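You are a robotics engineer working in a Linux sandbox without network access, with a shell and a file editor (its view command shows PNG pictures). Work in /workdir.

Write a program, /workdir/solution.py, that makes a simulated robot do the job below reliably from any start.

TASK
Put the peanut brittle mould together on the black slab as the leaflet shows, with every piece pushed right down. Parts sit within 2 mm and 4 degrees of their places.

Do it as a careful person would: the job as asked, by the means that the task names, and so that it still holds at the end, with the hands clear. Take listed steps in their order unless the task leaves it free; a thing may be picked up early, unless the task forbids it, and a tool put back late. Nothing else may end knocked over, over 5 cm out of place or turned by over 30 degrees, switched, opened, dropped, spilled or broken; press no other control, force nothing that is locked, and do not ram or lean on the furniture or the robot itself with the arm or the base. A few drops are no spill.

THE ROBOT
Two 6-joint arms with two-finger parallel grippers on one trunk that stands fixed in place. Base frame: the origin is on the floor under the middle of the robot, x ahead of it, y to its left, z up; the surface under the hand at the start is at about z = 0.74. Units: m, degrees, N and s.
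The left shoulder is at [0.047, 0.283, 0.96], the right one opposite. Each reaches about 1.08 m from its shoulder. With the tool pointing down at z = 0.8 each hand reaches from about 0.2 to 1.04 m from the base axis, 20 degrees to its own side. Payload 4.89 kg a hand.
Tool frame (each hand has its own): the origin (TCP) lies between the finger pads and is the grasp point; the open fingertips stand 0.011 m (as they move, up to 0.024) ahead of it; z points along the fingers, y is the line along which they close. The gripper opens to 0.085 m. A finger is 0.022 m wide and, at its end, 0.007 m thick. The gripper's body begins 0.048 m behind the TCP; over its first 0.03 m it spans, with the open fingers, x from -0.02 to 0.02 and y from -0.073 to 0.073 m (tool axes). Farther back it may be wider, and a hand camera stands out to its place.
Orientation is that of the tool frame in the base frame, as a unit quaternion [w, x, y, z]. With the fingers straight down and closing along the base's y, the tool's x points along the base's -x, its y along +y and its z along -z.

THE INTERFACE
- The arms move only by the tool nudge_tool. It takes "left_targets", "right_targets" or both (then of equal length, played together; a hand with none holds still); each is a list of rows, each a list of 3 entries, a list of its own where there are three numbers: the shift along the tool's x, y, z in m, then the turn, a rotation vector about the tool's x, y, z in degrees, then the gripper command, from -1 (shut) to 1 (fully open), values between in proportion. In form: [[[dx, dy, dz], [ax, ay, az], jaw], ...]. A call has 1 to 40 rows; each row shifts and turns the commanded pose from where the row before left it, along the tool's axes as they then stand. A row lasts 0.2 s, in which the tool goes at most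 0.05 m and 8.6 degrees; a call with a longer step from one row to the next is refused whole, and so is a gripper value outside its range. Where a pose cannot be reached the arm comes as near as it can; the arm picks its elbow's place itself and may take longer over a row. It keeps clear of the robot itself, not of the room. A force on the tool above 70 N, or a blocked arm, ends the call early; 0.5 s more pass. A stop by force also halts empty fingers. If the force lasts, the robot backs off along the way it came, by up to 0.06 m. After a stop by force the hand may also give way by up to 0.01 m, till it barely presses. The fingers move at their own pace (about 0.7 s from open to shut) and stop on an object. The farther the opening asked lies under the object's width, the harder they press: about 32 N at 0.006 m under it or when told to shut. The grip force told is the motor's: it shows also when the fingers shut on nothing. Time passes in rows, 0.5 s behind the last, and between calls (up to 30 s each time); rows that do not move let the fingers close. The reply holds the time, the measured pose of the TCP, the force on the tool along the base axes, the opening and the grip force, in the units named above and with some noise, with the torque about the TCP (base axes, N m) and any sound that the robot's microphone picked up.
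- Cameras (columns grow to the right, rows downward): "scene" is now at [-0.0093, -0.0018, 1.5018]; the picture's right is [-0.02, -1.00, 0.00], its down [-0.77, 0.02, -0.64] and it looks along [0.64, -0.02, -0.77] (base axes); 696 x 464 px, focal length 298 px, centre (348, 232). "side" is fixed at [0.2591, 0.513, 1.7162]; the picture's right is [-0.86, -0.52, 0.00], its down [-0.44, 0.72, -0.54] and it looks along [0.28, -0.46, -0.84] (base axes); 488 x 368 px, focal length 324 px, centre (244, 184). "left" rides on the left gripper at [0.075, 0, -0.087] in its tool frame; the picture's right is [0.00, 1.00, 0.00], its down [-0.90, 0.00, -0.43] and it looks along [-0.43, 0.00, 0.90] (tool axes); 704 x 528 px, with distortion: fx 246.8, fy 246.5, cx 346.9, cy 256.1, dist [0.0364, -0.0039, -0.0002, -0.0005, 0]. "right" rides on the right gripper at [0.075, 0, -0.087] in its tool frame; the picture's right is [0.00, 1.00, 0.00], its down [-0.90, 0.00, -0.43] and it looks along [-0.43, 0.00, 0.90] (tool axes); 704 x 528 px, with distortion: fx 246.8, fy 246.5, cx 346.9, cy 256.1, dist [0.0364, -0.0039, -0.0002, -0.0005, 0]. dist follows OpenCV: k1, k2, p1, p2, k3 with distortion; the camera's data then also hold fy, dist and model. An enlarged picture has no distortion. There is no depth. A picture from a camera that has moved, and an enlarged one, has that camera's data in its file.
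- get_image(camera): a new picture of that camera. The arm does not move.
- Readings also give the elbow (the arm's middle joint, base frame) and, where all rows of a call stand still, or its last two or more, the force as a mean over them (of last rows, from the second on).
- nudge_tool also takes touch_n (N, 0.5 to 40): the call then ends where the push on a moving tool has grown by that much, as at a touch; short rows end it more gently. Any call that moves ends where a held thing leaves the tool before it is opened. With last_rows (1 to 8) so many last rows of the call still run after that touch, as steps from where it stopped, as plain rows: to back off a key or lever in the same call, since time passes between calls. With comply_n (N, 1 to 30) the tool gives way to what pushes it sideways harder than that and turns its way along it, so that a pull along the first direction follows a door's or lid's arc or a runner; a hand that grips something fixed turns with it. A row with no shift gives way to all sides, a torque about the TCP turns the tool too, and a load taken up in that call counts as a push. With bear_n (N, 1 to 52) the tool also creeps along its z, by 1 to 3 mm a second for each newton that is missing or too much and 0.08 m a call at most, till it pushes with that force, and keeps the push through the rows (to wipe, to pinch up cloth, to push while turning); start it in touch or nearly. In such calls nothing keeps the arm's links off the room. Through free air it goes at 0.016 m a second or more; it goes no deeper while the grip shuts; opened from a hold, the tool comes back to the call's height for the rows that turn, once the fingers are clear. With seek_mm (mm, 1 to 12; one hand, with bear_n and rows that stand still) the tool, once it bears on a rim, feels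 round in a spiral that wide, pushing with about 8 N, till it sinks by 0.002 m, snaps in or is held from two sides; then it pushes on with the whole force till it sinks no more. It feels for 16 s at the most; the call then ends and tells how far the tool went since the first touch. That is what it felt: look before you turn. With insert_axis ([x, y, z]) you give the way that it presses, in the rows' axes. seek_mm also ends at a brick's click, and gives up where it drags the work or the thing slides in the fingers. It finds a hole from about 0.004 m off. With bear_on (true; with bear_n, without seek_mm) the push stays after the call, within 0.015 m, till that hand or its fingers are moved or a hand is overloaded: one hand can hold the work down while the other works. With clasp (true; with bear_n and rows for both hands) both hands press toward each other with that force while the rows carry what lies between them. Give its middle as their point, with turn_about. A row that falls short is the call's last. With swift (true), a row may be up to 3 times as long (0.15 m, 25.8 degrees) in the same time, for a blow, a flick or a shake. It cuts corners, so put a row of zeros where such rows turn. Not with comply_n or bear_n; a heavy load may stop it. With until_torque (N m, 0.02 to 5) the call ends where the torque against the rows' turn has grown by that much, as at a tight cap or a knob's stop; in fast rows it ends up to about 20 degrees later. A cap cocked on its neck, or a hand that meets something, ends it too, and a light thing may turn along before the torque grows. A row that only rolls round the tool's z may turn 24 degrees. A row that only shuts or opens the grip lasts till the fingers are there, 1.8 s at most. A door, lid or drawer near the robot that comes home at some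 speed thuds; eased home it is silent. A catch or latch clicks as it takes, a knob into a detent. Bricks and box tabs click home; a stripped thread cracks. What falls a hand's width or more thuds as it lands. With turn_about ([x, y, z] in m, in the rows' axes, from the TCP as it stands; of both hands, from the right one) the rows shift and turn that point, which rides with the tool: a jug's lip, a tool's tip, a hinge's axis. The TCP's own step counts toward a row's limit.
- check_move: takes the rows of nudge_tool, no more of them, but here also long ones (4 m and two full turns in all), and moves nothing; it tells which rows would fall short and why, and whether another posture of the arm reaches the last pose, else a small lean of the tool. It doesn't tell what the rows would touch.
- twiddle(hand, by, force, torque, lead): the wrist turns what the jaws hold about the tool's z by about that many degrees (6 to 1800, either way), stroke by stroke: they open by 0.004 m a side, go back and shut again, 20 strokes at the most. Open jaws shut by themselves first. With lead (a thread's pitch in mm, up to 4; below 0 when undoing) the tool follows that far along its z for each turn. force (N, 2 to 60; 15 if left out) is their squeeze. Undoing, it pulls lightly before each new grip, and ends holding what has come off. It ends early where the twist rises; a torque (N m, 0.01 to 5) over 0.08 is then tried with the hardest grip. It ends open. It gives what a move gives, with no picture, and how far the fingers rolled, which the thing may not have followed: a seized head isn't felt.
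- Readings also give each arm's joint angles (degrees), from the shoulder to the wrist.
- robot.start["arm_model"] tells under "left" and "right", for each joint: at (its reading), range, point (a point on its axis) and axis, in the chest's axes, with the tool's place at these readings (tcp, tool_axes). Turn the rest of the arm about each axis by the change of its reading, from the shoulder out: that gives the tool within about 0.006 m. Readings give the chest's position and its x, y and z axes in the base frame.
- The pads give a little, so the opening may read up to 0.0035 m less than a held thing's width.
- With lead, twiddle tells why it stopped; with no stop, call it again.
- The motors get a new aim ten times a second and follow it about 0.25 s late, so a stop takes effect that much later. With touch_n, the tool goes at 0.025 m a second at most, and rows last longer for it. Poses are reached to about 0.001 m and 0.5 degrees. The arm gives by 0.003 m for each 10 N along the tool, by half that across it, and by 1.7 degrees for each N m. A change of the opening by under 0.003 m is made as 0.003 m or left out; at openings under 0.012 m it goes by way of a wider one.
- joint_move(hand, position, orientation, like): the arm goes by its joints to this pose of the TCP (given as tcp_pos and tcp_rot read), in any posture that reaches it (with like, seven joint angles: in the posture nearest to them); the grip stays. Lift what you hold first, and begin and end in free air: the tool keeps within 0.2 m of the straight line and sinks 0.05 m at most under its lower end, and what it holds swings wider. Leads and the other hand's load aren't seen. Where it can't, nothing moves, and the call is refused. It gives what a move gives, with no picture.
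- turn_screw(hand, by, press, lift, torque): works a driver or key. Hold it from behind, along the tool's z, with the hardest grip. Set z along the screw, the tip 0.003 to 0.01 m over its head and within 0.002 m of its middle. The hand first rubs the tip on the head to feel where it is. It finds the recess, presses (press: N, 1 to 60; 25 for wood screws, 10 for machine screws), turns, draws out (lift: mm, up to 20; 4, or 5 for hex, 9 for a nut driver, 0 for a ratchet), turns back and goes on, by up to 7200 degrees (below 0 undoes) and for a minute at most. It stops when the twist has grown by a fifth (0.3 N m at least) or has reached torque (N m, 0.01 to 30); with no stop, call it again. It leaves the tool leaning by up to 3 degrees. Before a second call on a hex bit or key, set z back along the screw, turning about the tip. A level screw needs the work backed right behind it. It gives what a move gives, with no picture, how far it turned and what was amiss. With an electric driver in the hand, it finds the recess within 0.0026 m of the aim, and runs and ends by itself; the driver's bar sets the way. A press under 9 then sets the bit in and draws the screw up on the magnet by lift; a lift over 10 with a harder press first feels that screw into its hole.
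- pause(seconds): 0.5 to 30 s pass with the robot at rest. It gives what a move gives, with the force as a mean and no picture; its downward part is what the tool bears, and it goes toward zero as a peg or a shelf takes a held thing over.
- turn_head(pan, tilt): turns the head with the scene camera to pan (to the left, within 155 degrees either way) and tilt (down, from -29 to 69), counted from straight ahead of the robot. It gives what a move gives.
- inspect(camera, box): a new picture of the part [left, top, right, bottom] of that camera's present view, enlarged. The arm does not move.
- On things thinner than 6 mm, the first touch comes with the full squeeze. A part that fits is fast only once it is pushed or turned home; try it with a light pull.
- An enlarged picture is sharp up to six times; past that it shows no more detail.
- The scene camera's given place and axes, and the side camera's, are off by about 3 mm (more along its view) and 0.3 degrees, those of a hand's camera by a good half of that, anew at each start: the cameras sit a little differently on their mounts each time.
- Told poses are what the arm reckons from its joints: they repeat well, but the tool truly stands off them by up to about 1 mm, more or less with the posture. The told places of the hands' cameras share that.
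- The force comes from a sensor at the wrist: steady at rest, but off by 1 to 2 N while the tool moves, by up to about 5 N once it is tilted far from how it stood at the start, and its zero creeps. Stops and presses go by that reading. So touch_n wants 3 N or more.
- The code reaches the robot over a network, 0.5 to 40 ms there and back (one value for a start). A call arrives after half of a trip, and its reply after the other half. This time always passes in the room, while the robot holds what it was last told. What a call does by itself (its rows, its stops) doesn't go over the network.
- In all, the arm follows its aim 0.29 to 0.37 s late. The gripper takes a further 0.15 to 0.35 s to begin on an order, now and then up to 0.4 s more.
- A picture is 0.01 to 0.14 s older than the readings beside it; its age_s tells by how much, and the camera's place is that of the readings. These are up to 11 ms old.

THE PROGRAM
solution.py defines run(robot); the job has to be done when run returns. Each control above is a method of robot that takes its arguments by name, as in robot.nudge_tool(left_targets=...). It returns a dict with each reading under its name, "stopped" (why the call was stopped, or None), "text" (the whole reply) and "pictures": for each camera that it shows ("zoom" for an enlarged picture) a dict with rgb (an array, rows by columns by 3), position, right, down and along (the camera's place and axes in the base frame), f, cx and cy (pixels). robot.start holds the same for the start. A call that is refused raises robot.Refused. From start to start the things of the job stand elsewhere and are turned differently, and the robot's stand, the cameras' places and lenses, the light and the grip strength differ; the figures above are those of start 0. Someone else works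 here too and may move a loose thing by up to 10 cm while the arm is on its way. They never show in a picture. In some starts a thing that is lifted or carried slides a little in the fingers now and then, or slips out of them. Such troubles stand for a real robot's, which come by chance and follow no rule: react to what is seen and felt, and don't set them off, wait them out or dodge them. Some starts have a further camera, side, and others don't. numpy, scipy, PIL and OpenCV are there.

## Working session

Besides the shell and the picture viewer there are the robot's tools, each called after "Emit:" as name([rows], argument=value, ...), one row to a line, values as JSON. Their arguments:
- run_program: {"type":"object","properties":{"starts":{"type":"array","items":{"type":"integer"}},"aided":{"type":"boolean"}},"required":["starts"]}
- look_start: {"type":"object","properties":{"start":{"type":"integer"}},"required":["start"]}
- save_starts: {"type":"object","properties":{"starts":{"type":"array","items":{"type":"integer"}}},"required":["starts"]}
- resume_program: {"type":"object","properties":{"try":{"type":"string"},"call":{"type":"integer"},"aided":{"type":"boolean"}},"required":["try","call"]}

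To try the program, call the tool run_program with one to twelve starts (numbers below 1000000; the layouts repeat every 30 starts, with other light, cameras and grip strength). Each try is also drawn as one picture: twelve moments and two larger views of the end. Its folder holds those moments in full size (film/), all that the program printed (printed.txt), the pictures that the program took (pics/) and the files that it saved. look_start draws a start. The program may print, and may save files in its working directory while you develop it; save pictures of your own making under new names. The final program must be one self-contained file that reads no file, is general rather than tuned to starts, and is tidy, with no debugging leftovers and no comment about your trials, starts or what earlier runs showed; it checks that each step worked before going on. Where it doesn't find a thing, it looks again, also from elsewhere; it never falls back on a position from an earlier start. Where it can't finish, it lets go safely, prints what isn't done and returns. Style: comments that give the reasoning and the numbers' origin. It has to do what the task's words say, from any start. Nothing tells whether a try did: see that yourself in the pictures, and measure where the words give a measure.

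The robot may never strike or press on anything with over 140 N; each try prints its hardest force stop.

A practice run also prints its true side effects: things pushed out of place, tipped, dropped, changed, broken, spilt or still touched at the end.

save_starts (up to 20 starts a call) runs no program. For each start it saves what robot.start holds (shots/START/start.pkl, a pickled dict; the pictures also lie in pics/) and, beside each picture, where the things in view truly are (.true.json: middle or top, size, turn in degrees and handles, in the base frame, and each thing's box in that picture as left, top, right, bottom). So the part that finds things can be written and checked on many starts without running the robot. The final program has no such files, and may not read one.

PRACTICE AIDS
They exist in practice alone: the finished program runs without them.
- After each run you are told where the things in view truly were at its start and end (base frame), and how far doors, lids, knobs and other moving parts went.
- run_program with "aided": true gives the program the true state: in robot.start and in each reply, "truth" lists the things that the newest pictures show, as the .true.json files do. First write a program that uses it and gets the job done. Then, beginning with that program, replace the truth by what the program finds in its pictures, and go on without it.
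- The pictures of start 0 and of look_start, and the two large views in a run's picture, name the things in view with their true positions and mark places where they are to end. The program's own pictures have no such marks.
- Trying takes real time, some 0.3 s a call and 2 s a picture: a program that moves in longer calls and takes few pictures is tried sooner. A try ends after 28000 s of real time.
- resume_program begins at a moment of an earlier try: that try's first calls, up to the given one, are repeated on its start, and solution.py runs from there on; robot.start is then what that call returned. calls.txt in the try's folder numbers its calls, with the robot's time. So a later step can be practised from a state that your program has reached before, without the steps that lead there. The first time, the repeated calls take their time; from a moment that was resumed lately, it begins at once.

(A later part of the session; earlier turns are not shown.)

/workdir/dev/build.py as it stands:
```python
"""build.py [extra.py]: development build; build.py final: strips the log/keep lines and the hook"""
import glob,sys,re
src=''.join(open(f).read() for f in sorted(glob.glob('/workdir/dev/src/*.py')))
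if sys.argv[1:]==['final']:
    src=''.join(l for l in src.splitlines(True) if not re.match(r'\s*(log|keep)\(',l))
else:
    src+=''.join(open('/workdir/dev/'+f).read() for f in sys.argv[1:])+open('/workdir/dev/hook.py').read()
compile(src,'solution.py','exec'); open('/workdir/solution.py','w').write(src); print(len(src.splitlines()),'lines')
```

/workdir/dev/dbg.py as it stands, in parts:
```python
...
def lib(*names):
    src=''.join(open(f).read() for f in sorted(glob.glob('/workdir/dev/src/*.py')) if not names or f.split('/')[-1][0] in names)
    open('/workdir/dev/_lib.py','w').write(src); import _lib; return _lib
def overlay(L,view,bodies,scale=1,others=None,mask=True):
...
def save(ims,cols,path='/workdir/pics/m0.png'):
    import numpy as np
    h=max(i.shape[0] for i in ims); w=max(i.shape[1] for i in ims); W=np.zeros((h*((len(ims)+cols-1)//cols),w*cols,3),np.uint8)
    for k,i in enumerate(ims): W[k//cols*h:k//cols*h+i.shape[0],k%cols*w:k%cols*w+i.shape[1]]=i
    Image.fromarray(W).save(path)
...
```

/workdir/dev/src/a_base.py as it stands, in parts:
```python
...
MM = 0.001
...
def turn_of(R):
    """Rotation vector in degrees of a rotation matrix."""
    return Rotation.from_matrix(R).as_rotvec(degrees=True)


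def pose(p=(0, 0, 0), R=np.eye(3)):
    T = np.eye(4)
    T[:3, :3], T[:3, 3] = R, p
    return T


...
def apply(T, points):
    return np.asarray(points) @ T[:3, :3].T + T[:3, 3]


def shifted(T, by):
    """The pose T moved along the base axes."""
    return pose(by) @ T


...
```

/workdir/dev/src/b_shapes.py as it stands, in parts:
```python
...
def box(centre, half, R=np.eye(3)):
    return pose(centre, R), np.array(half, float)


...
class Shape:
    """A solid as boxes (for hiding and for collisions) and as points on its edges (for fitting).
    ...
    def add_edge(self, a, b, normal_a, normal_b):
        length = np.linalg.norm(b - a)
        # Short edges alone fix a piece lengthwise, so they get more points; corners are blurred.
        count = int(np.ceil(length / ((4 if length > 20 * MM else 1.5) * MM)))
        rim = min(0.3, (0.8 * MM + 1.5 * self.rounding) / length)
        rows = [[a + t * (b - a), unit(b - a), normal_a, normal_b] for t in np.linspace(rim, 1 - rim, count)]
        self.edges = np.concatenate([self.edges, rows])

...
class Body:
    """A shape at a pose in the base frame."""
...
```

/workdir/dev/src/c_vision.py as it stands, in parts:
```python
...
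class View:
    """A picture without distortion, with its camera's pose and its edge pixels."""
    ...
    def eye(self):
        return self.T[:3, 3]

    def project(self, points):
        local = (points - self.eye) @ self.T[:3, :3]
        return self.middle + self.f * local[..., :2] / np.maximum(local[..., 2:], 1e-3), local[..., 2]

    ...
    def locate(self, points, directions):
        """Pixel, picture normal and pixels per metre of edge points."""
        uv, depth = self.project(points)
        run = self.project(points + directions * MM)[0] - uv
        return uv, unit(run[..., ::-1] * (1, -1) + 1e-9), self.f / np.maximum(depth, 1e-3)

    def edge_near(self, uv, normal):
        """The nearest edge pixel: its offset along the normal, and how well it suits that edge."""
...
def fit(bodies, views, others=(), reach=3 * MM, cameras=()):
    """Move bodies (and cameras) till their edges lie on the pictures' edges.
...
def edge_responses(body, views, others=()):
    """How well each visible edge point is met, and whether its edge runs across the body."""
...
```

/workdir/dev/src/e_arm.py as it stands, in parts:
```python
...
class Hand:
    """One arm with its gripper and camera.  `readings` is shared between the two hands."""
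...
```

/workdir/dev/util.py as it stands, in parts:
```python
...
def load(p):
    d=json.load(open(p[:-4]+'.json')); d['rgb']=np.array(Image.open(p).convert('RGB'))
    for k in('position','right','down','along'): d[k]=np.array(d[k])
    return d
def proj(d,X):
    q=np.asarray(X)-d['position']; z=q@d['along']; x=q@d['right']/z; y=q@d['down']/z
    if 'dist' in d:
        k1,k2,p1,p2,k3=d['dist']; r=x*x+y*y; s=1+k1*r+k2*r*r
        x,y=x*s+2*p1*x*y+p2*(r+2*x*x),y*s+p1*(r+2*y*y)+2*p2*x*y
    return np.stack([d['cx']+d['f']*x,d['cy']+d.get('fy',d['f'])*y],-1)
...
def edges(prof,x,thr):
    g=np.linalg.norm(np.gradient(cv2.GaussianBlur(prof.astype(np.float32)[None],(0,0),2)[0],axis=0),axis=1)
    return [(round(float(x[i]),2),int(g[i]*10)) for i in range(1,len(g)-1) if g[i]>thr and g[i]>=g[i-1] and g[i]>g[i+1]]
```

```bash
            hand.correction = hand.correction @ correction
        log('slab', show(self.slab), np.round(support(self.slab, sum(views.values(), [])), 2), [h.cast.round(2) for h in self.hands])
        keep('calibrate', sum(views.values(), []), self)

    def survey(self, place, half=(0.19, 0.21)):
        """Bring up to date what lies in a patch of the table."""
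        centre, hand = np.array([*place[:2], TABLE_Z + 0.02]), self.hand_for(place)
        self.park(self.other(hand))
        hand.opening = FULL_GAP
        # From a triangle, as any straight edge lies well across two of its sides; a new one each time.
        self.surveys += 1
        views = [self.view(hand, centre + 1.8 * half[1] * (turn(Z * angle) @ (0.26, 0, 1) - 0.1 * X), centre, half)
                 for angle in 47 * self.surveys + np.array([0, 120, 240])]
        keep('survey', views, self)

        def in_patch(body):
            return np.all(np.abs(body.centre - centre)[:2] < np.array(half) - 0.04)

        for shape in (RAIL_BOARD, DIVIDER_BOARD):
            board = self.boards.get(shape)
            if board is None or (in_patch(board) and min(support(board, views, self.bodies())) < 0.4):
                board = find_plate(views[0], shape, yellowness, centre[:2], (0.3, 0.3))
                if board:
                    fit([(board, ON_TABLE)], views, reach=12 * MM)
                    log('board', show(board), np.round(support(board, views), 2))
                    if min(support(board, views)) > 0.42:
                        self.boards[shape] = board
        for piece in [piece for piece in self.loose if in_patch(piece)]:
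            fit([(piece, SURVEYED)], views, self.bodies())
            piece.merit = merit(piece, views, self.bodies())
            if piece.merit < LIKELY:
                log('   gone', show(piece), round(piece.merit, 1))
                self.loose.remove(piece)
        shapes = [shape for shape in OFF_MIDDLE if self.missing(shape) > 0]
        for piece in find_pieces(views, shapes, self.bodies()):
            log('   found', show(piece), round(piece.merit, 1))
            self.loose.append(piece)
        for piece in sorted(self.loose, key=lambda piece: piece.merit):
            if self.missing(piece.shape) < 0:
                self.loose.remove(piece)

    def search(self, shape):
        """Survey one patch after the other, those where this kind of piece is kept first."""
        side = 1 if shape in (RAIL, LONG) else -1
        for dx, dy in ((0.02, 0.36 * side), (0, 0), (0.02, -0.36 * side), (-0.18, 0.18 * side),
                       (-0.18, -0.18 * side), (0, -0.6)):
            self.survey(self.slab.centre + (dx, dy, 0))
            if any(piece.shape is shape for piece in self.loose):
                return
        raise Trouble(f"no {shape.name} is to be seen")
'''
open('/workdir/dev/src/f_job.py','w').write(new)
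EOF
cat > src/g_job.py <<'EOF'


class Job(Workplace):
    """The steps that put a piece into the mould."""

    # -------------------------------------------------------------------------------- picking up

    def best_grasp(self, piece, hand, dearest):
        """The cheapest grasp with room for the fingers that the arm can reach, if under `dearest`."""
        fixed = [part for part in self.obstacles(but=piece) if clearance([part], piece.boxes(), 0.2) < 0.2]
        above = hand.plan([pose((0.5, piece.centre[1] * 0.7, HIGH), DOWN)])
        out_of_reach = set()
        for cost, hold, opening in grasps(piece, hand):
            if cost >= dearest:
                return None
            T, width = piece.T @ hold, width_between_pads(piece.shape, inverse(hold))
            key = (*hold[:3, :2].round(2).flat, hold[0, 3].round(3))
            if key in out_of_reach or any(clearance(placed(T, gripper_boxes(gap) + [CAMERA_BOX]), fixed, 0.002) < MM
                                          for gap in (opening, width)):
                continue
            if above and hand.plan([T @ pose(-0.12 * Z), T, shifted(T, 0.07 * Z)], 0.08, (above[0][-1], above[1])):
                return cost, hold, opening
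            out_of_reach.add(key)
        return None

    def choose(self, shape):
        """The piece that is easiest to take and has the shortest way, with its hand and grasp."""
        best, dearest = None, 40
        pieces = [piece for piece in self.loose if piece.shape is shape]
        for piece in sorted(pieces, key=lambda piece: np.linalg.norm(piece.centre - self.slab.centre)):
            raised = placed(pose(6 * MM * Z), piece.boxes())
            covered = clearance(raised, [part for other in self.loose if other is not piece for part in other.boxes()] + [TABLE]) < -MM
            near = self.hand_for(piece.centre)
            for hand in (near, self.other(near)):
                extra = 20 * covered + 10 * np.linalg.norm(piece.centre - self.slab.centre) + 2 * (hand is not near)
                grasp = self.best_grasp(piece, hand, dearest - extra)
                if grasp:
                    dearest, best = grasp[0] + extra, (hand, piece, *grasp[1:])
        if best is None:
            raise Trouble(f"no {shape.name} can be got hold of", pieces[0].centre)
        log('choose', best[0].side, show(best[1]), 'cost', round(dearest, 1), 'hold', (best[2][:3, 3] / MM).round(), best[2][:3, 2].round(2), best[3])
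        return best

    def measure(self, hand, piece, sigma, reach):
        """Fit a piece in a new picture; tells whether it is where it was thought to be."""
        other = self.other(hand)
        view = hand.look(envelope(piece, 0.012).corners, self.leaflet + placed(other.pose, gripper_boxes(other.gap)))
        keep('measure', [view], self)
        before = piece.T
        fit([(piece, sigma)], [view], self.bodies(), reach)
        along, across = support(piece, [view], self.bodies())
        colour = material(piece, [view], self.bodies())
        log('   measure', show(piece), 'moved', (apply(inverse(before), piece.centre) / MM).round(1), np.round([along, across, colour], 2))
        return along > 0.4 and colour > 0.5

    def take(self, hand, piece, hold, opening):
        """Close in on a piece, looking twice on the way since it may get moved, and shut on it."""
        hand.opening = FULL_GAP
        self.travel(hand, piece.T @ hold @ pose(-0.12 * Z), rest=2)
        there = self.measure(hand, piece, SURVEYED, 5 * MM)
        if there:
            hand.opening = opening
            hand.move(piece.T @ hold @ pose(-0.035 * Z), rest=3)
            there = self.measure(hand, piece, (1, 1, 0.5, 0.5, 0.3, 0.5), 3 * MM)
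        if not there:
            raise Trouble(f"the {piece.shape.name} is not where it was", piece.centre)
        width = width_between_pads(piece.shape, inverse(hold))
        depth = np.abs(hold[:3, 2]) @ piece.shape.half + hold[:3, 3] @ hold[:3, 2] + fingertip(width)
        # The fingers grow longer as they shut; for flat steel they go down till they meet the ground.
        growth = fingertip(width) - fingertip(opening)
        goal = piece.T @ hold @ pose(Z * (growth + 7 * MM) * (depth < MM))
        hand.move(piece.T @ hold @ pose(-(depth + 4 * MM) * Z), touch_n=5)
        if hand.feel(goal[:3, 3] - hand.pose[:3, 3], 4):
            short = (inverse(hand.pose) @ piece.T @ hold)[2, 3]
            log('   touched, short by', round(short / MM, 1))
            if short > 4 * MM:
                raise Trouble("the fingers met something on their way down", piece.centre)
            hand.shift(-hand.pose[:3, 2] * growth)
        hand.set_opening(0)
        log('   shut', hand.gap, hand.force, (inverse(hand.pose) @ piece.T)[:3, 3].round(4))
        if not 0.5 * width < hand.gap < width + 2.5 * MM:
            hand.set_opening(opening)
            raise Trouble(f"the fingers did not get the {piece.shape.name}", piece.centre)
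        hand.held, hand.grip = piece, squared(inverse(hand.pose) @ piece.T)

    def pick(self, shape):
        if not any(piece.shape is shape for piece in self.loose):
            self.search(shape)
        hand, piece, hold, opening = self.choose(shape)
        self.park(self.other(hand))
        self.take(hand, piece, hold, opening)
        self.loose.remove(piece)
        self.lift(hand)
        return hand

    def lift(self, hand):
        rise = max(CARRY_Z - hand.held.corners[:, 2].min(), 0.02)
        if hand.shift(rise * Z, step=0.012):
            raise Trouble(f"the {hand.held.shape.name} does not come free")

    # ------------------------------------------------------------------------------ handing over

    def hand_over(self, giver):
        """Pass the piece on, a quarter turn nearer to being held by its top and its middle."""
        taker, piece = self.other(giver), giver.held
        shape, face, given = piece.shape, face_held(giver.grip), inverse(giver.grip)[0, 3]
        away = -np.copysign(1, given)
        if face[1]:
            faces, along = (Z, -Z) if shape is RAIL else (Z,), away * max(APART - abs(given), 0)
        else:
            faces, along = (Y, -Y), away * (APART + MM)
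        self.park(taker)
        options = []
        for new, camera_side, spin in itertools.product(faces, (1, -1), (0, -15, 15, -30, 30)):
            # The piece points away from the robot and each hand leans 45 degrees to its own side.
            up, side = unit(face + new), unit(face - new) * giver.outward
            T = pose((self.slab.centre[0] - 0.13, self.slab.centre[1], TABLE_Z + 0.1),
                     turn(Z * spin) @ np.array([np.cross(side, up), side, up]))
            hold = hold_on(shape, new, along, camera_side, DEEP if new[2] else 0.012)
            offer, accept = T @ inverse(giver.grip), T @ hold
            options.append((abs(spin) + (abs(yaw_of(offer[:3, :3])) + abs(yaw_of(accept[:3, :3]))) / 6, offer, accept, hold))
        for _, offer, accept, hold in sorted(options, key=lambda option: option[0]):
            if giver.plan([offer]) and taker.plan([accept @ pose(-0.12 * Z), accept]):
                break
        else:
            raise Trouble("the hands cannot meet")
        log('hand over', giver.side, face, round(given, 3), 'yaws', round(yaw_of(offer[:3, :3])), round(yaw_of(accept[:3, :3])))
        self.travel(giver, offer)
        width = width_between_pads(shape, giver.grip)
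        self.take(taker, piece, hold, width_between_pads(shape, inverse(hold)) + 0.018)
        giver.held = None
        giver.set_opening(width + 0.016)
        giver.move(giver.pose @ pose(-0.08 * Z))
        self.park(giver)
        return taker

    # -------------------------------------------------------------------------------- putting in

    def target(self, seat):
        """Where a piece has to go: the pieces that take its ends have play of their own."""
        ideal = self.slab.T @ seat.T
        ends = apply(ideal, np.outer((-1, 1), seat.shape.half[0] * X))
        bearers = [(self.slab.T @ other.T, body) for other, body in self.seated.items() if other.shape is seat.bearer]
        for end in ends if bearers else ():
            place, body = min(bearers, key=lambda bearer: np.linalg.norm(bearer[0][:3, 3] - end))
            end[:] = apply(body.T @ inverse(place), end)
        return pose((*ends.mean(0)[:2], ideal[2, 3]), turn(Z * heading(ends[1] - ends[0])))

    def line_up(self, hand, seat):
        """The tool's pose with the piece right down in its seat, from one picture of both.

        The camera is in the piece's middle plane, so what counts most is seen best: how far the
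        piece is to the side of its grooves.  Errors of arm and camera are the same for both.
        """
        piece = hand.held
        view = hand.look(apply(hand.pose, patch(np.array([0.06, 0, 0.04]), (0.06, 0.085))), self.leaflet)
        keep('line_up', [view], self)
        told = view.T
        mould = list(self.seated.values()) if seat.bearer else [self.slab]
        others = self.bodies() + [envelope(piece, 2 * MM)]
        fit([(body, UNMOVED) for body in mould], [view], others, 3 * MM, [([view], ARM_ERROR)])
        met = np.concatenate([edge_responses(body, [view], others)[0] for body in mould]).mean()
        to_told = told @ inverse(view.T)
        piece.T = inverse(to_told) @ hand.pose @ hand.grip
        before = piece.T
        slide(piece, [view], 9 * MM)
        fit([(piece, IN_HAND)], [view], reach=2 * MM)
        along, across = support(piece, [view])
        log('   line up: arm', ((apply(to_told, piece.centre) - piece.centre) / MM).round(2), turn_of(to_told[:3, :3]).round(2), 'met', round(met, 2),
        log('      in hand', (apply(inverse(before), piece.centre) / MM).round(2), turn_of((inverse(before) @ piece.T)[:3, :3]).round(2), np.round([along, across], 2))
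        if met < 0.3 or along < 0.3:
            raise Trouble("the piece or its seat does not show as it should")
        hand.grip = inverse(hand.pose) @ to_told @ piece.T
        return to_told @ self.target(seat) @ inverse(hand.grip)

    def insert(self, hand, seat):
        """Bring the held piece into its seat and let go of it there."""
        piece, target = hand.held, self.target(seat)
        upright = [hand.grip @ twin for twin in twins(piece.shape) if (hand.grip @ twin)[2, 2] < 0]
        hand.grip = min(upright, key=lambda grip: abs(yaw_of((target @ inverse(grip))[:3, :3])))
        down = target @ inverse(hand.grip)
        self.travel(hand, shifted(down, Z * (CARRY_Z + HEIGHT / 2 - target[2, 3])))
        hover = seat.entry + 7 * MM  # a piece may have slid down 4 mm in the fingers
        if hand.move(shifted(down, hover * Z), step=4 * MM, rest=2, touch_n=4):
            hand.shift(5 * MM * Z, rest=2)
        down = self.line_up(hand, seat)
        hand.settle(shifted(down, Z * (hand.pose[2, 3] - down[2, 3])))

        def height():
            return hand.pose[2, 3] - down[2, 3]

        hand.feel(-Z * (height() + 8 * MM), 6)
        log('   first', round(height() / MM, 1), hand.force, ((inverse(down) @ hand.pose)[:2, 3] / MM).round(2), turn_of((inverse(down) @ hand.pose)[:3, :3]).round(2))
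        if height() > 7 * MM:
            hand.play([], rest=3, bear_n=14, seek_mm=2.5)
            log('   seek', round(height() / MM, 1), hand.force, ((inverse(down) @ hand.pose)[:2, 3] / MM).round(2), self.readings['text'][:200].replace('\n', ' '))
        if height() > 10 * MM:
            raise Trouble(f"the {piece.shape.name} does not go in")
        piece.T, hand.held = target, None
        self.seated[seat] = piece
        hand.set_opening(2 * piece.shape.half[1] + 0.013)
        hand.shift(Z * (target[2, 3] + HEIGHT / 2 + 0.033 - hand.pose[2, 3]))

    def push_down(self, hand, seat):
        """Press on the piece with the shut fingers; how far they get shows whether it is right down."""
        top = self.seated[seat].centre[2] + HEIGHT / 2
        hand.set_opening(0)
        hand.feel(Z * (top + fingertip(0) - 0.008 - hand.pose[2, 3]), 15)
        proud = hand.pose[2, 3] - fingertip(0) - top
        log('   pushed: proud', round(proud / MM, 2), hand.force)
        hand.shift(0.03 * Z)
        return proud < 1.6 * MM

    def check_mould(self, hand):
        """Measure all pieces in the mould anew; returns the seats whose pieces are not in place."""
        hand.opening = FULL_GAP
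        view = self.view(hand, self.slab.centre + (-0.02, 0, 0.27), self.slab.centre + 0.02 * Z, (0.11, 0.16))
        keep('mould', [view], self)
        fit([(self.slab, UNMOVED)] + [(body, IN_MOULD) for body in self.seated.values()], [view], self.bodies(),
            3 * MM, [([view], ARM_ERROR)])
        wrong = []
        for seat, body in self.seated.items():
            distance, angle = gap_between(self.slab.T @ seat.T, body.T)
            along, _ = support(body, [view], self.bodies())
            if distance > 2.5 * MM or angle > 4 or along < 0.3:
                wrong.append(seat)
        log('mould', np.round(support(self.slab, [view], self.bodies()), 2), *['%s(%.1f %.1f %.2f|%.2f)' % (b.shape.name[0], *((inverse(self.slab.T @ s.T) @ b.T)[:2, 3] / MM), heading((inverse(self.slab.T @ s.T) @ b.T)[:3, 0]), support(b, [view], self.bodies())[0]) for s, b in self.seated.items()], 'wrong', len(wrong))
        return wrong

    # --------------------------------------------------------------------------------- the whole

    def install(self, seat):
        hand = next((hand for hand in self.hands if hand.held), None) or self.pick(seat.shape)
        while not ready_for_seat(seat.shape, hand.grip):
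            hand = self.hand_over(hand)
        self.insert(hand, seat)
        self.push_down(hand, seat)
        self.check_mould(hand)

    def recover(self, trouble):
        for hand in self.hands:
            if hand.held:
                self.lift(hand)
            elif hand.pose[2, 3] < TABLE_Z + 0.15:
                hand.move(hand.pose @ pose(-0.06 * Z))
        if trouble.where is not None and not any(hand.held for hand in self.hands):
            self.survey(trouble.where)

    def assemble(self):
        self.find_slab()
        self.park(self.right)
        self.find_room()
        self.calibrate()
        for side in (-1, 1):
            self.survey(self.slab.centre + (0.02, 0.36 * side, 0), (0.2, 0.23))
        for seat in SEATS:
            for _ in range(5):
                try:
                    self.install(seat)
                    break
                except Trouble as trouble:
                    log('TROUBLE', trouble)
                    self.recover(trouble)
            else:
                return
        for hand in self.hands:
            self.park(hand)


def run(robot):
    Job(robot).assemble()
EOF
sed -i "s/'met', round(met, 2),$/'met', round(met, 2))/" src/g_job.py
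sed -i 's/boards=\[d(b) for b in job.boards\]/boards=[d(b) for b in job.boards.values()],leaflet=job.leaflet/; s/seated={k:d(b) for k,b in job.seated.items()}/seated={SEATS.index(k):d(b) for k,b in job.seated.items()}/; s/def _vinit(s,picture,correction=np.eye(4),hidden_by=()):/def _vinit(s,picture,correction=np.eye(4),hidden_by=(),cast=1.0):/; s/_vi(s,picture,correction,hidden_by); s._n=NCALL; s._hid=list(hidden_by)/_vi(s,picture,correction,hidden_by,cast); s._n=NCALL; s._hid=list(hidden_by); s._cast=cast/; s/views=\[(v._n,v.T.copy(),v._hid) for v in views\]/views=[(v._n,v.T.copy(),v._hid,v._cast) for v in views]/' hook.py
sed -i 's/for n,T,hid in k\[.views.\]:/for n,T,hid,*cast in k["views"]:/; s/hid+list(more)))/hid+list(more),*cast))/' dbg.py
cat > t6.py <<'EOF'
# offline: plan the grasps from recorded surveys
from dbg import *; L=lib(); from _lib import *
L.log=lambda *a:print(*a); L.show=lambda b:show(L,b)
class R: pass
for run in sys.argv[1:]:
    s=int(run.split('start')[1]); r=R(); r.start=pickle.load(open(f'/workdir/shots/{s}/start.pkl','rb')); job=Job(r)
    for tag,mk,st,n in kept(L,'/workdir/runs/'+run):
        if tag.startswith('survey'):
            job.slab=body(L,st['slab']); job.room=[st['room'][0],st['room'][2]]; job.leaflet=[st['room'][1]]; job.left.y_limit=st['hands']['left']['y_limit']
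            vs=mk(job.leaflet); sh=RAIL_BOARD if 'left' in tag else DIVIDER_BOARD
            bd=find_plate(vs[0],sh,yellowness,job.slab.centre[:2]+(0,.35 if 'left' in tag else -.35),(.3,.3)); fit([(bd,ON_TABLE)],vs,reach=12*MM); job.boards[sh]=bd
            job.loose+=find_pieces(vs,[RAIL,WALL,LONG,SHORT],job.bodies())
    print(s,[(b.shape.name[0],round(b.merit,1)) for b in job.loose])
    for seat in SEATS[:7]:
        t=time.time(); h,p,hold,op=job.choose(seat.shape); job.loose.remove(p)
        if time.time()-t>2: print('  took',round(time.time()-t,1))
EOF
python3 t6.py 008_start1 008_start4 008_start11 008_start12
```

```text
1 [('e', np.float64(8.7)), ('e', np.float64(8.3)), ('s', np.float64(6.4)), ('s', np.float64(6.2)), ('s', np.float64(6.2)), ('s', np.float64(6.1)), ('s', np.float64(5.1)), ('r', np.float64(9.0)), ('r', np.float64(8.5)), ('l', np.float64(7.5)), ('l', np.float64(5.4))]
choose left rail          [606.  394.3 764.7] yaw   -1.02 pitch  0.66 roll  -1.00 cost 3.4 hold [ 0.  0. 19.] [ 0.  0. -1.] 0.036000000000000004
choose left rail          [607.2 446.7 764.5] yaw   -1.04 pitch  0.05 roll 179.85 cost 3.9 hold [  0.   0. -19.] [0. 0. 1.] 0.036000000000000004Traceback (most recent call last):
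  File "/workdir/dev/t6.py", line 15, in <module>
    t=time.time(); h,p,hold,op=job.choose(seat.shape); job.loose.remove(p)
                               ~~~~~~~~~~^^^^^^^^^^^^
  File "/workdir/dev/_lib.py", line 1202, in choose
    grasp = self.best_grasp(piece, hand, dearest - extra)
  File "/workdir/dev/_lib.py", line 1179, in best_grasp
    for cost, hold, opening in grasps(piece, hand):
                               ~~~~~~^^^^^^^^^^^^^
  File "/workdir/dev/_lib.py", line 943, in grasps
    cost += 4 + (APART - abs(along)).clip(0) / 0.02 + 8 * (APART - abs(along) > OFF_MIDDLE[shape] - MM)
                ^^^^^^^^^^^^^^^^^^^^^^^^^
AttributeError: 'float' object has no attribute 'clip'
```

```bash
cd /workdir/dev && sed -i 's/(APART - abs(along)).clip(0) \/ 0.02/max(APART - abs(along), 0) \/ 0.02/' src/e_grasp.py && sed -i "s/best\[2\]\[:3, 2\].round(2), best\[3\])/best[2][:3, 2].round(2), round(best[3], 3))/" src/g_job.py && sed -i 's/round(b.merit,1)/round(float(b.merit),1)/' t6.py && python3 t6.py 008_start1 008_start4 008_start11 008_start12 | cut -c1-170
```

```text
1 [('e', 8.7), ('e', 8.3), ('s', 6.4), ('s', 6.2), ('s', 6.2), ('s', 6.1), ('s', 5.1), ('r', 9.0), ('r', 8.5), ('l', 7.5), ('l', 5.4)]
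choose left rail          [606.  394.3 764.7] yaw   -1.02 pitch  0.66 roll  -1.00 cost 3.4 hold [ 0.  0. 19.] [ 0.  0. -1.] 0.036
choose left rail          [607.2 446.7 764.5] yaw   -1.04 pitch  0.05 roll 179.85 cost 3.9 hold [  0.   0. -19.] [0. 0. 1.] 0.036
choose right end wall      [ 641.1 -392.2  762.8] yaw   84.29 pitch  6.98 roll  -0.13 cost 5.4 hold [ 0.  0. 19.] [ 0.  0. -1.] 0.026
choose right end wall      [ 572.9 -428.8  746.3] yaw   46.29 pitch  0.02 roll  88.78 cost 11.0 hold [-46.  21.   0.] [ 0. -1.  0.] 0.044
choose left long divider  [604.6 302.1 764.3] yaw  179.12 pitch -0.19 roll   1.10 cost 2.5 hold [ 0.  0. 19.] [ 0.  0. -1.] 0.019
choose left long divider  [605.1 346.1 763.9] yaw   -0.82 pitch  0.53 roll  -1.10 cost 2.9 hold [ 0.  0. 19.] [ 0.  0. -1.] 0.019
choose right short divider [ 598.3 -107.8  765.2] yaw  174.97 pitch  0.03 roll  -1.87 cost 2.4 hold [ 0.  0. 19.] [ 0.  0. -1.] 0.019
4 [('e', 9.2), ('e', 8.2), ('s', 6.5), ('s', 6.2), ('s', 5.6), ('s', 5.5), ('s', 5.2), ('r', 13.4), ('r', 10.6), ('l', 8.3), ('l', 8.1)]
choose left rail          [597.5 305.8 763.8] yaw -179.18 pitch  0.06 roll -179.35 cost 3.8 hold [  0.   0. -19.] [0. 0. 1.] 0.036
choose left rail          [630.9 438.9 750.2] yaw -167.11 pitch -0.10 roll  87.82 cost 10.1 hold [46. 19.  0.] [ 0. -1.  0.] 0.044
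choose right end wall      [ 496.3 -424.8  763.3] yaw    3.78 pitch -0.14 roll   0.04 cost 4.4 hold [ 0.  0. 19.] [ 0.  0. -1.] 0.026
choose right end wall      [ 551.4 -551.7  753.2] yaw  147.83 pitch  0.20 roll   0.06 cost 5.6 hold [ 0.  0. 19.] [ 0.  0. -1.] 0.026
choose left long divider  [599.  213.4 763.1] yaw    0.83 pitch -0.27 roll  -0.49 cost 2.9 hold [ 0.  0. 19.] [ 0.  0. -1.] 0.019
choose left long divider  [597.9 257.5 762.6] yaw    0.87 pitch -0.07 roll  -0.60 cost 3.3 hold [ 0.  0. 19.] [ 0.  0. -1.] 0.019
choose right short divider [ 576.4 -224.6  762.2] yaw    0.36 pitch  0.16 roll   0.18 cost 2.3 hold [ 0.  0. 19.] [ 0.  0. -1.] 0.019
11 [('e', 6.6), ('e', 6.0), ('s', 4.8), ('s', 4.6), ('s', 4.5), ('s', 4.3), ('s', 3.9), ('s', 3.4), ('r', 11.4), ('r', 10.8), ('l', 9.5), ('l', 7.9)]
choose left rail          [646.  395.9 764.1] yaw    2.58 pitch  0.16 roll  -0.82 cost 3.3 hold [ 0.  0. 19.] [ 0.  0. -1.] 0.036
choose left rail          [652.9 504.4 760.2] yaw   18.80 pitch -2.17 roll  -6.80 cost 4.5 hold [ 0.  0. 19.] [ 0.  0. -1.] 0.036
choose right end wall      [ 747.3 -246.1  754.3] yaw   97.10 pitch  0.41 roll  -0.96 cost 4.1 hold [ 0.  0. 19.] [ 0.  0. -1.] 0.026
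choose right end wall      [ 539.  -416.8  745.4] yaw   15.39 pitch -0.70 roll  90.90 cost 11.0 hold [-46.  21.   0.] [ 0. -1.  0.] 0.044
choose left long divider  [650.4 303.8 763.7] yaw    2.55 pitch -0.17 roll  -0.75 cost 2.4 hold [ 0.  0. 19.] [ 0.  0. -1.] 0.019
choose left long divider  [648.3 347.8 763.1] yaw -177.45 pitch  0.15 roll   0.61 cost 2.9 hold [ 0.  0. 19.] [ 0.  0. -1.] 0.019
choose right short divider [ 624.5 -163.3  764. ] yaw   -0.05 pitch  0.10 roll   2.45 cost 3.0 hold [ 0.  0. 19.] [ 0.  0. -1.] 0.019
  took 2.3
12 [('e', 8.9), ('e', 8.4), ('s', 5.8), ('s', 5.6), ('s', 5.6), ('s', 5.0), ('s', 5.0), ('r', 8.2), ('r', 7.4), ('l', 5.7), ('l', 4.2)]
choose left rail          [649.  437.8 763.5] yaw  174.97 pitch -0.29 roll -179.63 cost 3.4 hold [  0.   0. -19.] [0. 0. 1.] 0.036
choose left rail          [651.2 584.5 760.1] yaw -135.21 pitch  2.07 roll   1.19 cost 4.9 hold [ 0.  0. 19.] [ 0.  0. -1.] 0.036
choose right end wall      [ 529.2 -264.7  755.7] yaw   89.54 pitch  0.61 roll   0.22 cost 4.8 hold [ 0.  0. 23.] [ 0.  0. -1.] 0.026
choose right end wall      [ 619.9 -380.9  761.3] yaw  102.45 pitch  5.30 roll  -1.52 cost 5.6 hold [ 0.  0. 19.] [ 0.  0. -1.] 0.026
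choose left long divider  [641.2 346.2 762.8] yaw   -4.97 pitch  0.17 roll  -0.38 cost 2.5 hold [ 0.  0. 19.] [ 0.  0. -1.] 0.019
choose left long divider  [645.  390.1 763.1] yaw  175.33 pitch -0.74 roll   1.10 cost 3.0 hold [ 0.  0. 19.] [ 0.  0. -1.] 0.019
choose right short divider [625.9 -73.5 764.2] yaw  179.87 pitch  0.14 roll  -1.31 cost 2.4 hold [ 0.  0. 19.] [ 0.  0. -1.] 0.019
```

```bash
cd /workdir && python3 dev/build.py
```

```text
1476 lines
```

Emit:
run_program(starts=[12])

```text
start 12: the program ran to its end; ended at 264 s after 128 calls; force stops 0; side effects: mould end a is still touched; picture: runs/009_start12/film.png
truly, at the start (base frame, m): stone slab middle [0.639, 0.132, 0.759], turned -85.0 degrees; grooved rail middle [0.651, 0.584, 0.76], turned 45.0 degrees; grooved rail middle [0.649, 0.438, 0.764], turned 175.0 degrees; long divider middle [0.645, 0.39, 0.764], turned -5.0 degrees; long divider middle [0.642, 0.346, 0.764], turned -5.0 degrees; end wall middle [0.529, -0.266, 0.754], turned 90.0 degrees; end wall middle [0.62, -0.382, 0.76], turned -77.0 degrees; short divider middle [0.625, -0.075, 0.764], turned 0.0 degrees; short divider middle [0.625, -0.114, 0.764], turned 0.0 degrees; short divider middle [0.625, -0.153, 0.764], turned 0.0 degrees; short divider middle [0.625, -0.192, 0.764], turned 0.0 degrees; short divider middle [0.625, -0.231, 0.764], turned 0.0 degrees; rail board middle [0.648, 0.42, 0.75], turned -95.0 degrees; divider board middle [0.625, -0.195, 0.75], turned -90.0 degrees; leaflet middle [0.92, 0.13, 0.873], turned -90.0 degrees
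truly, at the end (base frame, m): stone slab middle [0.639, 0.136, 0.759], turned -86.0 degrees; grooved rail middle [0.567, 0.13, 0.795], turned 94.0 degrees; grooved rail middle [0.712, 0.141, 0.772], turned -86.0 degrees; long divider middle [0.645, 0.39, 0.764], turned -5.0 degrees; long divider middle [0.642, 0.346, 0.764], turned -5.0 degrees; end wall middle [0.632, 0.244, 0.823], turned 6.0 degrees; end wall middle [0.62, -0.382, 0.76], turned -77.0 degrees; short divider middle [0.625, -0.075, 0.764], turned 0.0 degrees; short divider middle [0.625, -0.114, 0.764], turned 0.0 degrees; short divider middle [0.625, -0.153, 0.764], turned 0.0 degrees; short divider middle [0.625, -0.192, 0.764], turned 0.0 degrees; short divider middle [0.625, -0.231, 0.764], turned 0.0 degrees; rail board middle [0.648, 0.42, 0.75], turned -95.0 degrees; leaflet middle [0.92, 0.13, 0.873], turned -90.0 degrees
```

```bash
cd /workdir && cut -c1-210 runs/009_start12/log.txt | head -60
```

```text
[5] room 0.187 0.598
[18] slab slab          [638.7 132.2 749. ] yaw  -85.68 pitch  0.00 roll   0.00 [0.69 0.67] [array([1.04, 1.  , 0.96], dtype=float32), array([1.02, 0.99, 0.99], dtype=float32)]
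[24] board rail board    [ 612.9 -203.2  745. ] yaw -179.11 pitch  0.00 roll  -0.00 [0.19 0.19]
[24] board divider board [ 625.2 -193.9  745. ] yaw  -90.35 pitch -0.00 roll  -0.00 [0.71 0.62]
[24]    found end wall      [ 529.  -264.5  755.2] yaw  -90.40 pitch -0.08 roll  -0.01 9.3
[24]    found end wall      [ 619.7 -381.1  760.9] yaw  -77.66 pitch -5.08 roll   1.62 9.1
[24]    found short divider [ 625.7 -151.7  765.2] yaw   -0.27 pitch -0.17 roll   1.16 6.2
[24]    found short divider [ 625.2 -230.2  765.2] yaw  179.69 pitch  0.32 roll   1.42 6.0
[24]    found short divider [ 625.6 -192.   764.9] yaw   -0.29 pitch  0.04 roll  -4.71 5.8
[24]    found short divider [ 625.8 -111.9  764.5] yaw   -0.24 pitch -0.22 roll   3.93 5.5
[24]    found short divider [626.1 -73.8 765.1] yaw   -0.44 pitch  0.40 roll   1.18 5.3
[31] board rail board    [647.5 420.2 745. ] yaw  -95.09 pitch -0.00 roll   0.00 [0.57 0.72]
[31]    found rail          [651.5 585.3 758.8] yaw   44.60 pitch -1.99 roll 179.30 9.3
[31]    found rail          [648.9 437.9 763.4] yaw   -5.09 pitch  0.34 roll  -0.32 8.0
[31]    found long divider  [640.8 346.2 763.3] yaw   -5.09 pitch  0.19 roll  -0.25 6.6
[31]    found long divider  [644.8 389.5 762.7] yaw  175.00 pitch -0.35 roll   2.15 5.6
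[31] choose left rail          [648.9 437.9 763.4] yaw   -5.09 pitch  0.34 roll  -0.32 cost 3.4 hold [ 0.  0. 19.] [ 0.  0. -1.] 0.036
[33]    measure rail          [648.4 436.5 764.8] yaw   -5.05 pitch  0.11 roll  -0.76 moved [-0.4 -1.5  1.4] [0.58 0.41 0.95]
[35]    measure rail          [648.  436.3 764.9] yaw   -5.02 pitch  0.14 roll  -0.75 moved [-0.3 -0.2  0.1] [0.63 0.42 0.95]
[38]    shut 0.02 [ 0.2 -0.1  0.7] [-0.0001 -0.0004  0.0184]
[42]    line up: arm [2.43 0.18 0.39] [ 0.01 -0.09 -0.  ] met 0.84
[42]       in hand [-1.27 -2.56  0.03] [ 0.   -0.04  0.02] [0.76 0.6 ]
[43]    settle [-0.02  0.11 -0.1 ] [0.08 0.31 0.16]
[44]    settle [0.36 0.34 0.4 ] [ 0.1  -0.18 -0.33]
[45]    settle [-0.08 -0.39 -0.  ] [ 0.02 -0.26  0.16]
[46]    settle [-0.08 -0.4  -0.5 ] [-0.15  0.06  0.16]
[47]    settle [-0.15  0.5   0.3 ] [-0.15  0.06  0.16]
[48]    first 15.8 [ 1.1 -3.8 -1.4] [ 1.88 -0.3 ] [ 0.15 -0.06  0.  ]
[49]       STOP t 106.4 stopped in row 3 (left hand): it sank and bears again, or is held from two sides; the commanded pose is now th
[49]    seek 0.6 [-0.6 -0.4  1.5] [ 2.48 -0.83] time_s: 106.4 left_tcp_pos: [0.7123, 0.1365, 0.7913] left_tcp_rot: [-0.003, 0.734, -0.679, -0.001] left_wrist_force: [-0.6, -0.4, 1.5] left_mean force: [0.18, -1.
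[53]    pushed: proud 0.21 [0. 0. 1.]
[56] mould [0.86 0.82] r(-0.5 -0.7 -0.13|0.63) wrong 0
[56] choose left rail          [651.5 585.3 758.8] yaw   44.60 pitch -1.99 roll 179.30 cost 4.9 hold [  0.   0. -19.] [0. 0. 1.] 0.036
[58]    measure rail          [650.9 582.5 761.4] yaw   44.72 pitch -2.45 roll -179.82 moved [-2.4  1.6 -2.5] [0.68 0.45 0.95]
[60]    measure rail          [651.2 581.8 761.7] yaw   44.72 pitch -2.47 roll -179.76 moved [-0.2  0.7 -0.3] [0.72 0.39 0.95]
[63]    shut 0.02 [ 0.1 -0.1  0.8] [0.0009 0.0005 0.0195]
[67]    line up: arm [ 3.17  0.25 -0.54] [ 0.01 -0.11  0.01] met 0.93
[67]       in hand [ 0.83  2.53 -0.41] [-0.    0.12  0.07] [0.74 0.53]
[68]    settle [-0.04 -0.15 -0.3 ] [ 0.2   0.04 -0.07]
[69]    first 18.9 [ 1.2 -2.7  0. ] [ 1.3 -0.2] [-0.13  0.21 -0.01]
[70]       STOP t 146.2 stopped in row 3 (left hand): it sank and bears again, or is held from two sides; the commanded pose is now th
[70]    seek 1.0 [-0.4 -0.4  1.9] [ 2.76 -0.05] time_s: 146.2 left_tcp_pos: [0.5667, 0.1257, 0.7923] left_tcp_rot: [-0.007, 0.734, -0.679, -0.005] left_wrist_force: [-0.4, -0.4, 1.9] left_mean force: [-0.54, -1
[74]    pushed: proud 0.04 [ 0.2 -0.1  1.1]
[77] mould [0.86 0.8 ] r(-0.5 -0.6 -0.12|0.65) r(-0.3 -0.5 -0.10|0.74) wrong 0
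[77] choose right end wall      [ 529.  -264.5  755.2] yaw  -90.40 pitch -0.08 roll  -0.01 cost 4.8 hold [ 0.  0. 23.] [ 0.  0. -1.] 0.026
[80]    measure end wall      [ 530.4 -265.5  754.3] yaw  -90.29 pitch -1.02 roll   4.89 moved [ 1.   1.3 -1. ] [0.71 0.6  0.95]
[82]    measure end wall      [ 530.6 -265.2  754.4] yaw  -90.32 pitch -0.82 roll   4.82 moved [-0.3  0.2  0.1] [0.8  0.58 0.95]
[85]    shut 0.0099 [0.4 0.9 0.4] [ 0.     -0.0008  0.0244]
[89]    line up: arm [0.03 0.59 1.39] [ 0.01 -0.   -0.01] met 0.85
[89]       in hand [-1.39  0.41  2.43] [-0.    0.3  -0.13] [0.77 0.42]
[90]    settle [-0.5   0.31 -0.3 ] [ 0.09  0.02 -0.03]
[91]    settle [ 0.53 -0.02 -0.2 ] [ 0.09  0.14 -0.03]
[92]    settle [-0.28  0.22  0.7 ] [ 0.09  0.14 -0.03]
[93]    settle [-0.27 -0.07  0.1 ] [ 0.11 -0.32 -0.03]
[94]    first 28.8 [-0.9  0.5  0.7] [-0.22  0.36] [-0.11  0.43  0.03]
[95]       STOP t 198.4 stopped in row 3 (right hand): it sank and bears again, or is held from two sides; the commanded pose is now t
[95]    seek 15.1 [-0.3  1.   1.6] [ 3.53 -0.48] time_s: 198.4 left_tcp_pos: [0.42, 0.4908, 1.0711] left_tcp_rot: [-0.001, 0.001, 1.0, 0.001] left_wrist_force: [0.1, 0.1, -0.1] left_mean force: [0.15, -0.13, 0.
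[95] TROUBLE the end wall does not go in
[100]    line up: arm [1.81 3.46 0.85] [ 0.12 -0.06 -0.04] met 0.2
[100]       in hand [ 0.6  -0.95 -3.35] [ 0.   -0.1   0.19] [0.75 0.44]
```

```bash
cd /workdir/dev && python3 - <<'EOF'
from dbg import *; L=lib(); from _lib import *
import util
ims=[]; acc=[]
for s in range(20):
    st=pickle.load(open(f'/workdir/shots/{s}/start.pkl','rb'))
    for side in ('left','right'):
        h=Hand(None,side,dict(st)); p=st['pictures'][side]; q={**p,**{k:np.array(p[k]) for k in('position','right','down','along')}}
        row=[]
        for sg in (-1,1):
            # the pad's inner plane, tool x across, tool z up
            a=np.arange(-25,25,.125); b=np.arange(25,-40,-.125)
            P=apply(h.pose,np.stack(np.broadcast_arrays(a[None],sg*h.gap/2/MM,b[:,None]),-1)*MM)
            im=cv2.remap(p['rgb'],(util.proj(q,P)-.5).astype(np.float32),None,cv2.INTER_CUBIC); row.append((255*(im/255)**.55))
        acc.append(np.hstack(row))
    if s==0: print(h.told_mount.round(4),h.gap)
def grid(im):
    im=im.clip(0,255).astype(np.uint8).copy()
    for o in (0,400):
        for x in (-11,0,11): im[::4,o+int((x+25)*8)]=(255,0,0)
    for z in (11.2,0,-26.3): im[int((25-z)*8),::4]=(255,0,0)
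    return im
save([grid(np.mean(acc,0)),grid(acc[0]),grid(acc[24]),grid(acc[9])],2)
EOF
```

```text
[[-8.000e-04 -9.019e-01 -4.320e-01  7.500e-02]
 [ 1.000e+00 -2.000e-04 -1.400e-03 -3.000e-04]
 [ 1.200e-03 -4.320e-01  9.019e-01 -8.760e-02]
 [ 0.000e+00  0.000e+00  0.000e+00  1.000e+00]] 0.0852
```

View /workdir/pics/m0.png

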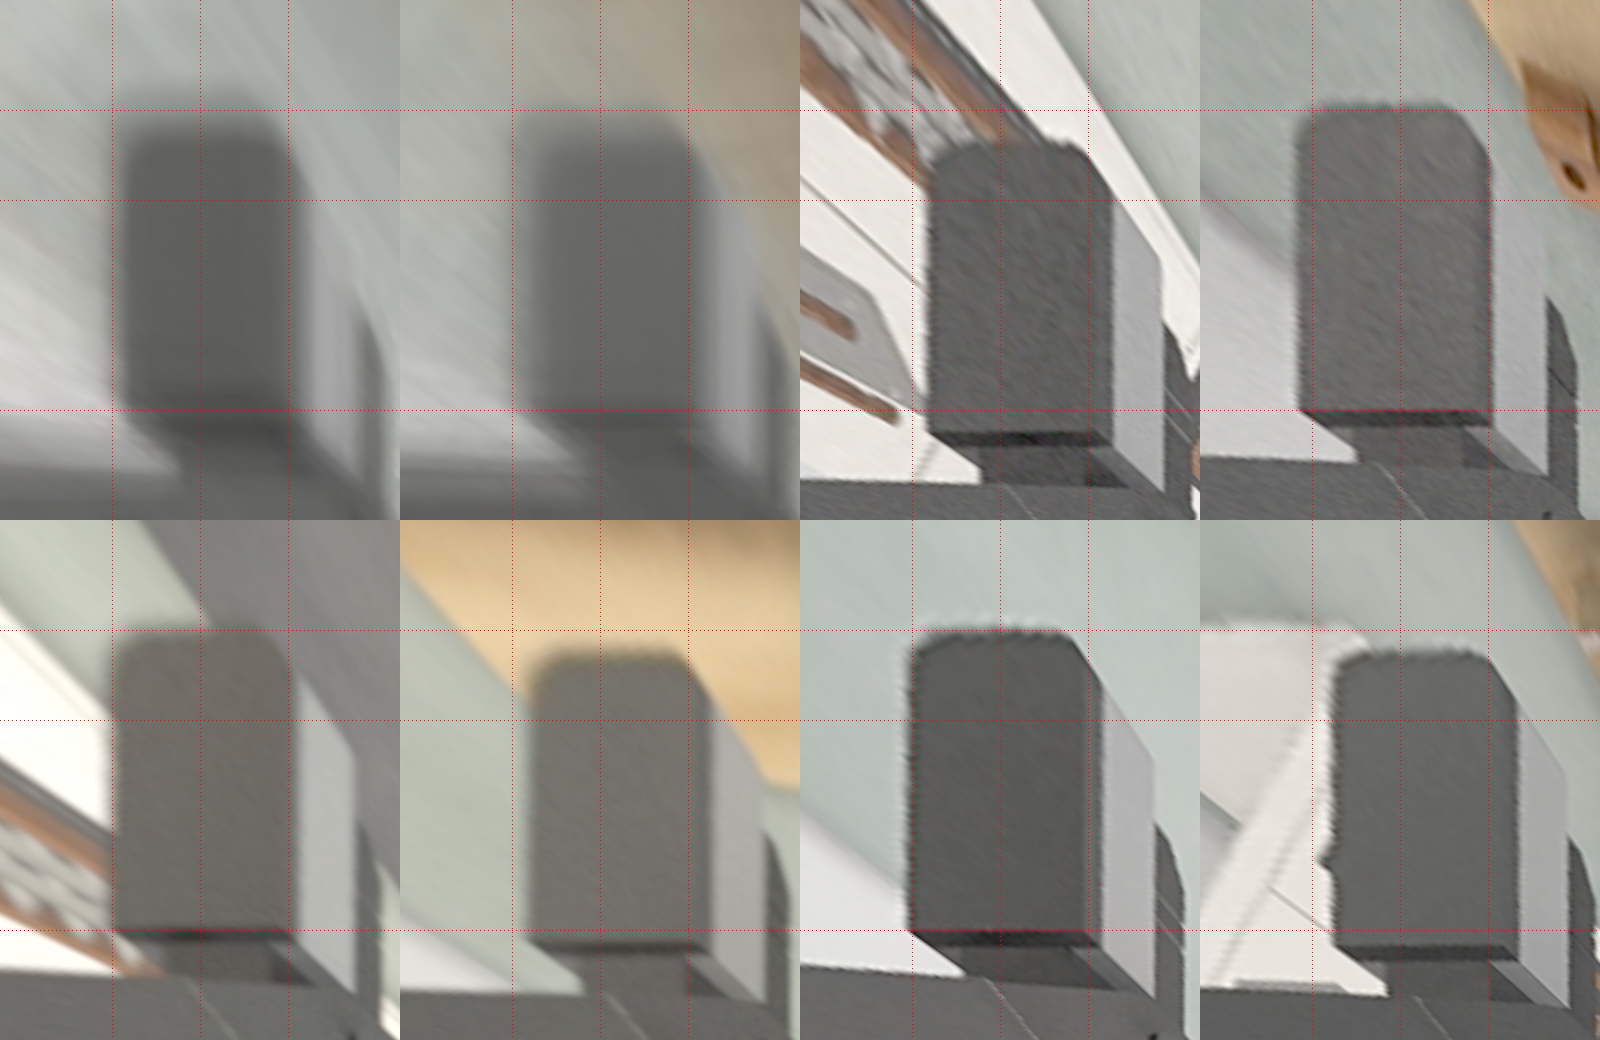

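```bash
cd /workdir/dev && cat > t7.py <<'EOF'
from dbg import *; L=lib(); from _lib import *
def pads(par):
    s=Shape('pads',(11,50,20)); s.boxes=[box((0,0,-1),(MM,MM,MM))]
    yi,ys,yo,zt,zb=par
    for sg in(-1,1):
        for a,b in (((-11,yi,-24),(-11,yi,5)),((-5,yi,zt),(5,yi,zt)),((-10,yi,zb),(10,yi,zb)),((11,ys,-24),(11,ys,4)),((11,yo,-24),(11,yo,-3))):
            s.add_edge(*(np.array(p)*(1,sg,1)*MM for p in(a,b)),-sg*Y,-sg*Y)
    return s
V=[]
for s in range(20):
    st=pickle.load(open(f'/workdir/shots/{s}/start.pkl','rb'))
    for side in ('left','right'):
        h=Hand(None,side,dict(st)); p=dict(st['pictures'][side]); K=np.array([[p['f'],0,p['cx']-.5],[0,p['fy'],p['cy']-.5],[0,0,1]])
        K2=np.array([[p['f']*1.5,0,300],[0,p['f']*1.5,10],[0,0,1]])
        p['rgb']=cv2.remap(p['rgb'],*cv2.initUndistortRectifyMap(K,np.array(p['dist']),None,K2,(600,280),cv2.CV_32FC1),cv2.INTER_CUBIC); p.update(f=K2[0,0],cx=300.5,cy=10.5)
        v=View(p); v.T0=pose((.075,0,-.087),np.array([[0,-.9019,-.432],[1,0,0],[0,-.432,.9019]])); V.append(v)
par=np.array([43.7,44.8,51,11.2,-26.3])
for it in range(4):
    sh=pads(par); C=[]; res=[]
    for v in V:
        v.T=v.T0; b=Body(sh,np.eye(4))
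        c=fit([(b,(1e-3,)*6)],[v],reach=6*MM,cameras=[([v],(3,3,3,.05,.05,.3))])[0]; C.append(np.r_[(v.T[:3,3]-v.T0[:3,3])/MM,turn_of(c[:3,:3])[2],np.mean(edge_responses(b,[v])[0])])
        P,D=sh.edges[:,0],sh.edges[:,1]; uv,n,sc=v.locate(P,D); off,su=v.edge_near(uv,n); res.append(np.where((su>.3)&(abs(off)<2.5),off,np.nan))
    C=np.array(C); print(par.round(2),'mean',C.mean(0).round(2),'sd',C.std(0).round(2))
    # refit the five numbers, the cameras' mean error taken out
    med=np.nanmedian(res,0); v=V[0]; v.T=shifted(v.T0,C[:,:3].mean(0)*MM); uv,n,_=v.locate(sh.edges[:,0],sh.edges[:,1]); obs=uv+med[:,None]*n; v.T=v.T0
    from scipy.optimize import least_squares
    def f(p):
        e=pads(p).edges; return np.nan_to_num(((v.project(e[:,0])[0]-obs)*n).sum(1))
    r=least_squares(f,par,diff_step=1e-3); par=r.x; print('   rms px',np.sqrt(np.mean(r.fun**2)).round(2))
ims=[]
for k in (0,9,24,31):
    v=V[k]; v.T=v.T0; b=Body(pads(par),np.eye(4)); fit([(b,(1e-3,)*6)],[v],reach=6*MM,cameras=[([v],(3,3,3,.05,.05,.3))]); v.rgb=255*(v.rgb/255)**.6; ims.append(overlay(L,v,[b],2)[60:420,200:1000])
save(ims,2); print(np.sort(C[:,4]).round(2))
EOF
python3 t7.py
```

```text
[ 43.7  44.8  51.   11.2 -26.3] mean [ 1.78 -0.32 -1.67  0.01  0.83] sd [1.3  0.97 2.2  0.07 0.03]
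   rms px 1.12
[ 42.81  43.88  49.37  11.25 -25.96] mean [-0.02 -0.32 -0.    0.02  0.89] sd [1.27 0.96 2.16 0.08 0.04]
   rms px 1.11
[ 42.81  43.93  49.35  11.27 -25.97] mean [-0.   -0.32  0.    0.02  0.89] sd [1.27 0.96 2.16 0.08 0.04]
   rms px 1.11
[ 42.8   43.93  49.35  11.27 -25.97] mean [ 0.   -0.32  0.    0.02  0.89] sd [1.27 0.96 2.15 0.08 0.04]
   rms px 1.1
[0.79 0.81 0.81 0.82 0.85 0.85 0.85 0.86 0.86 0.87 0.87 0.87 0.87 0.87
 0.87 0.89 0.9  0.9  0.9  0.9  0.91 0.91 0.91 0.91 0.91 0.92 0.92 0.92
 0.92 0.92 0.92 0.93 0.93 0.94 0.94 0.94 0.94 0.94 0.95 0.95]
```

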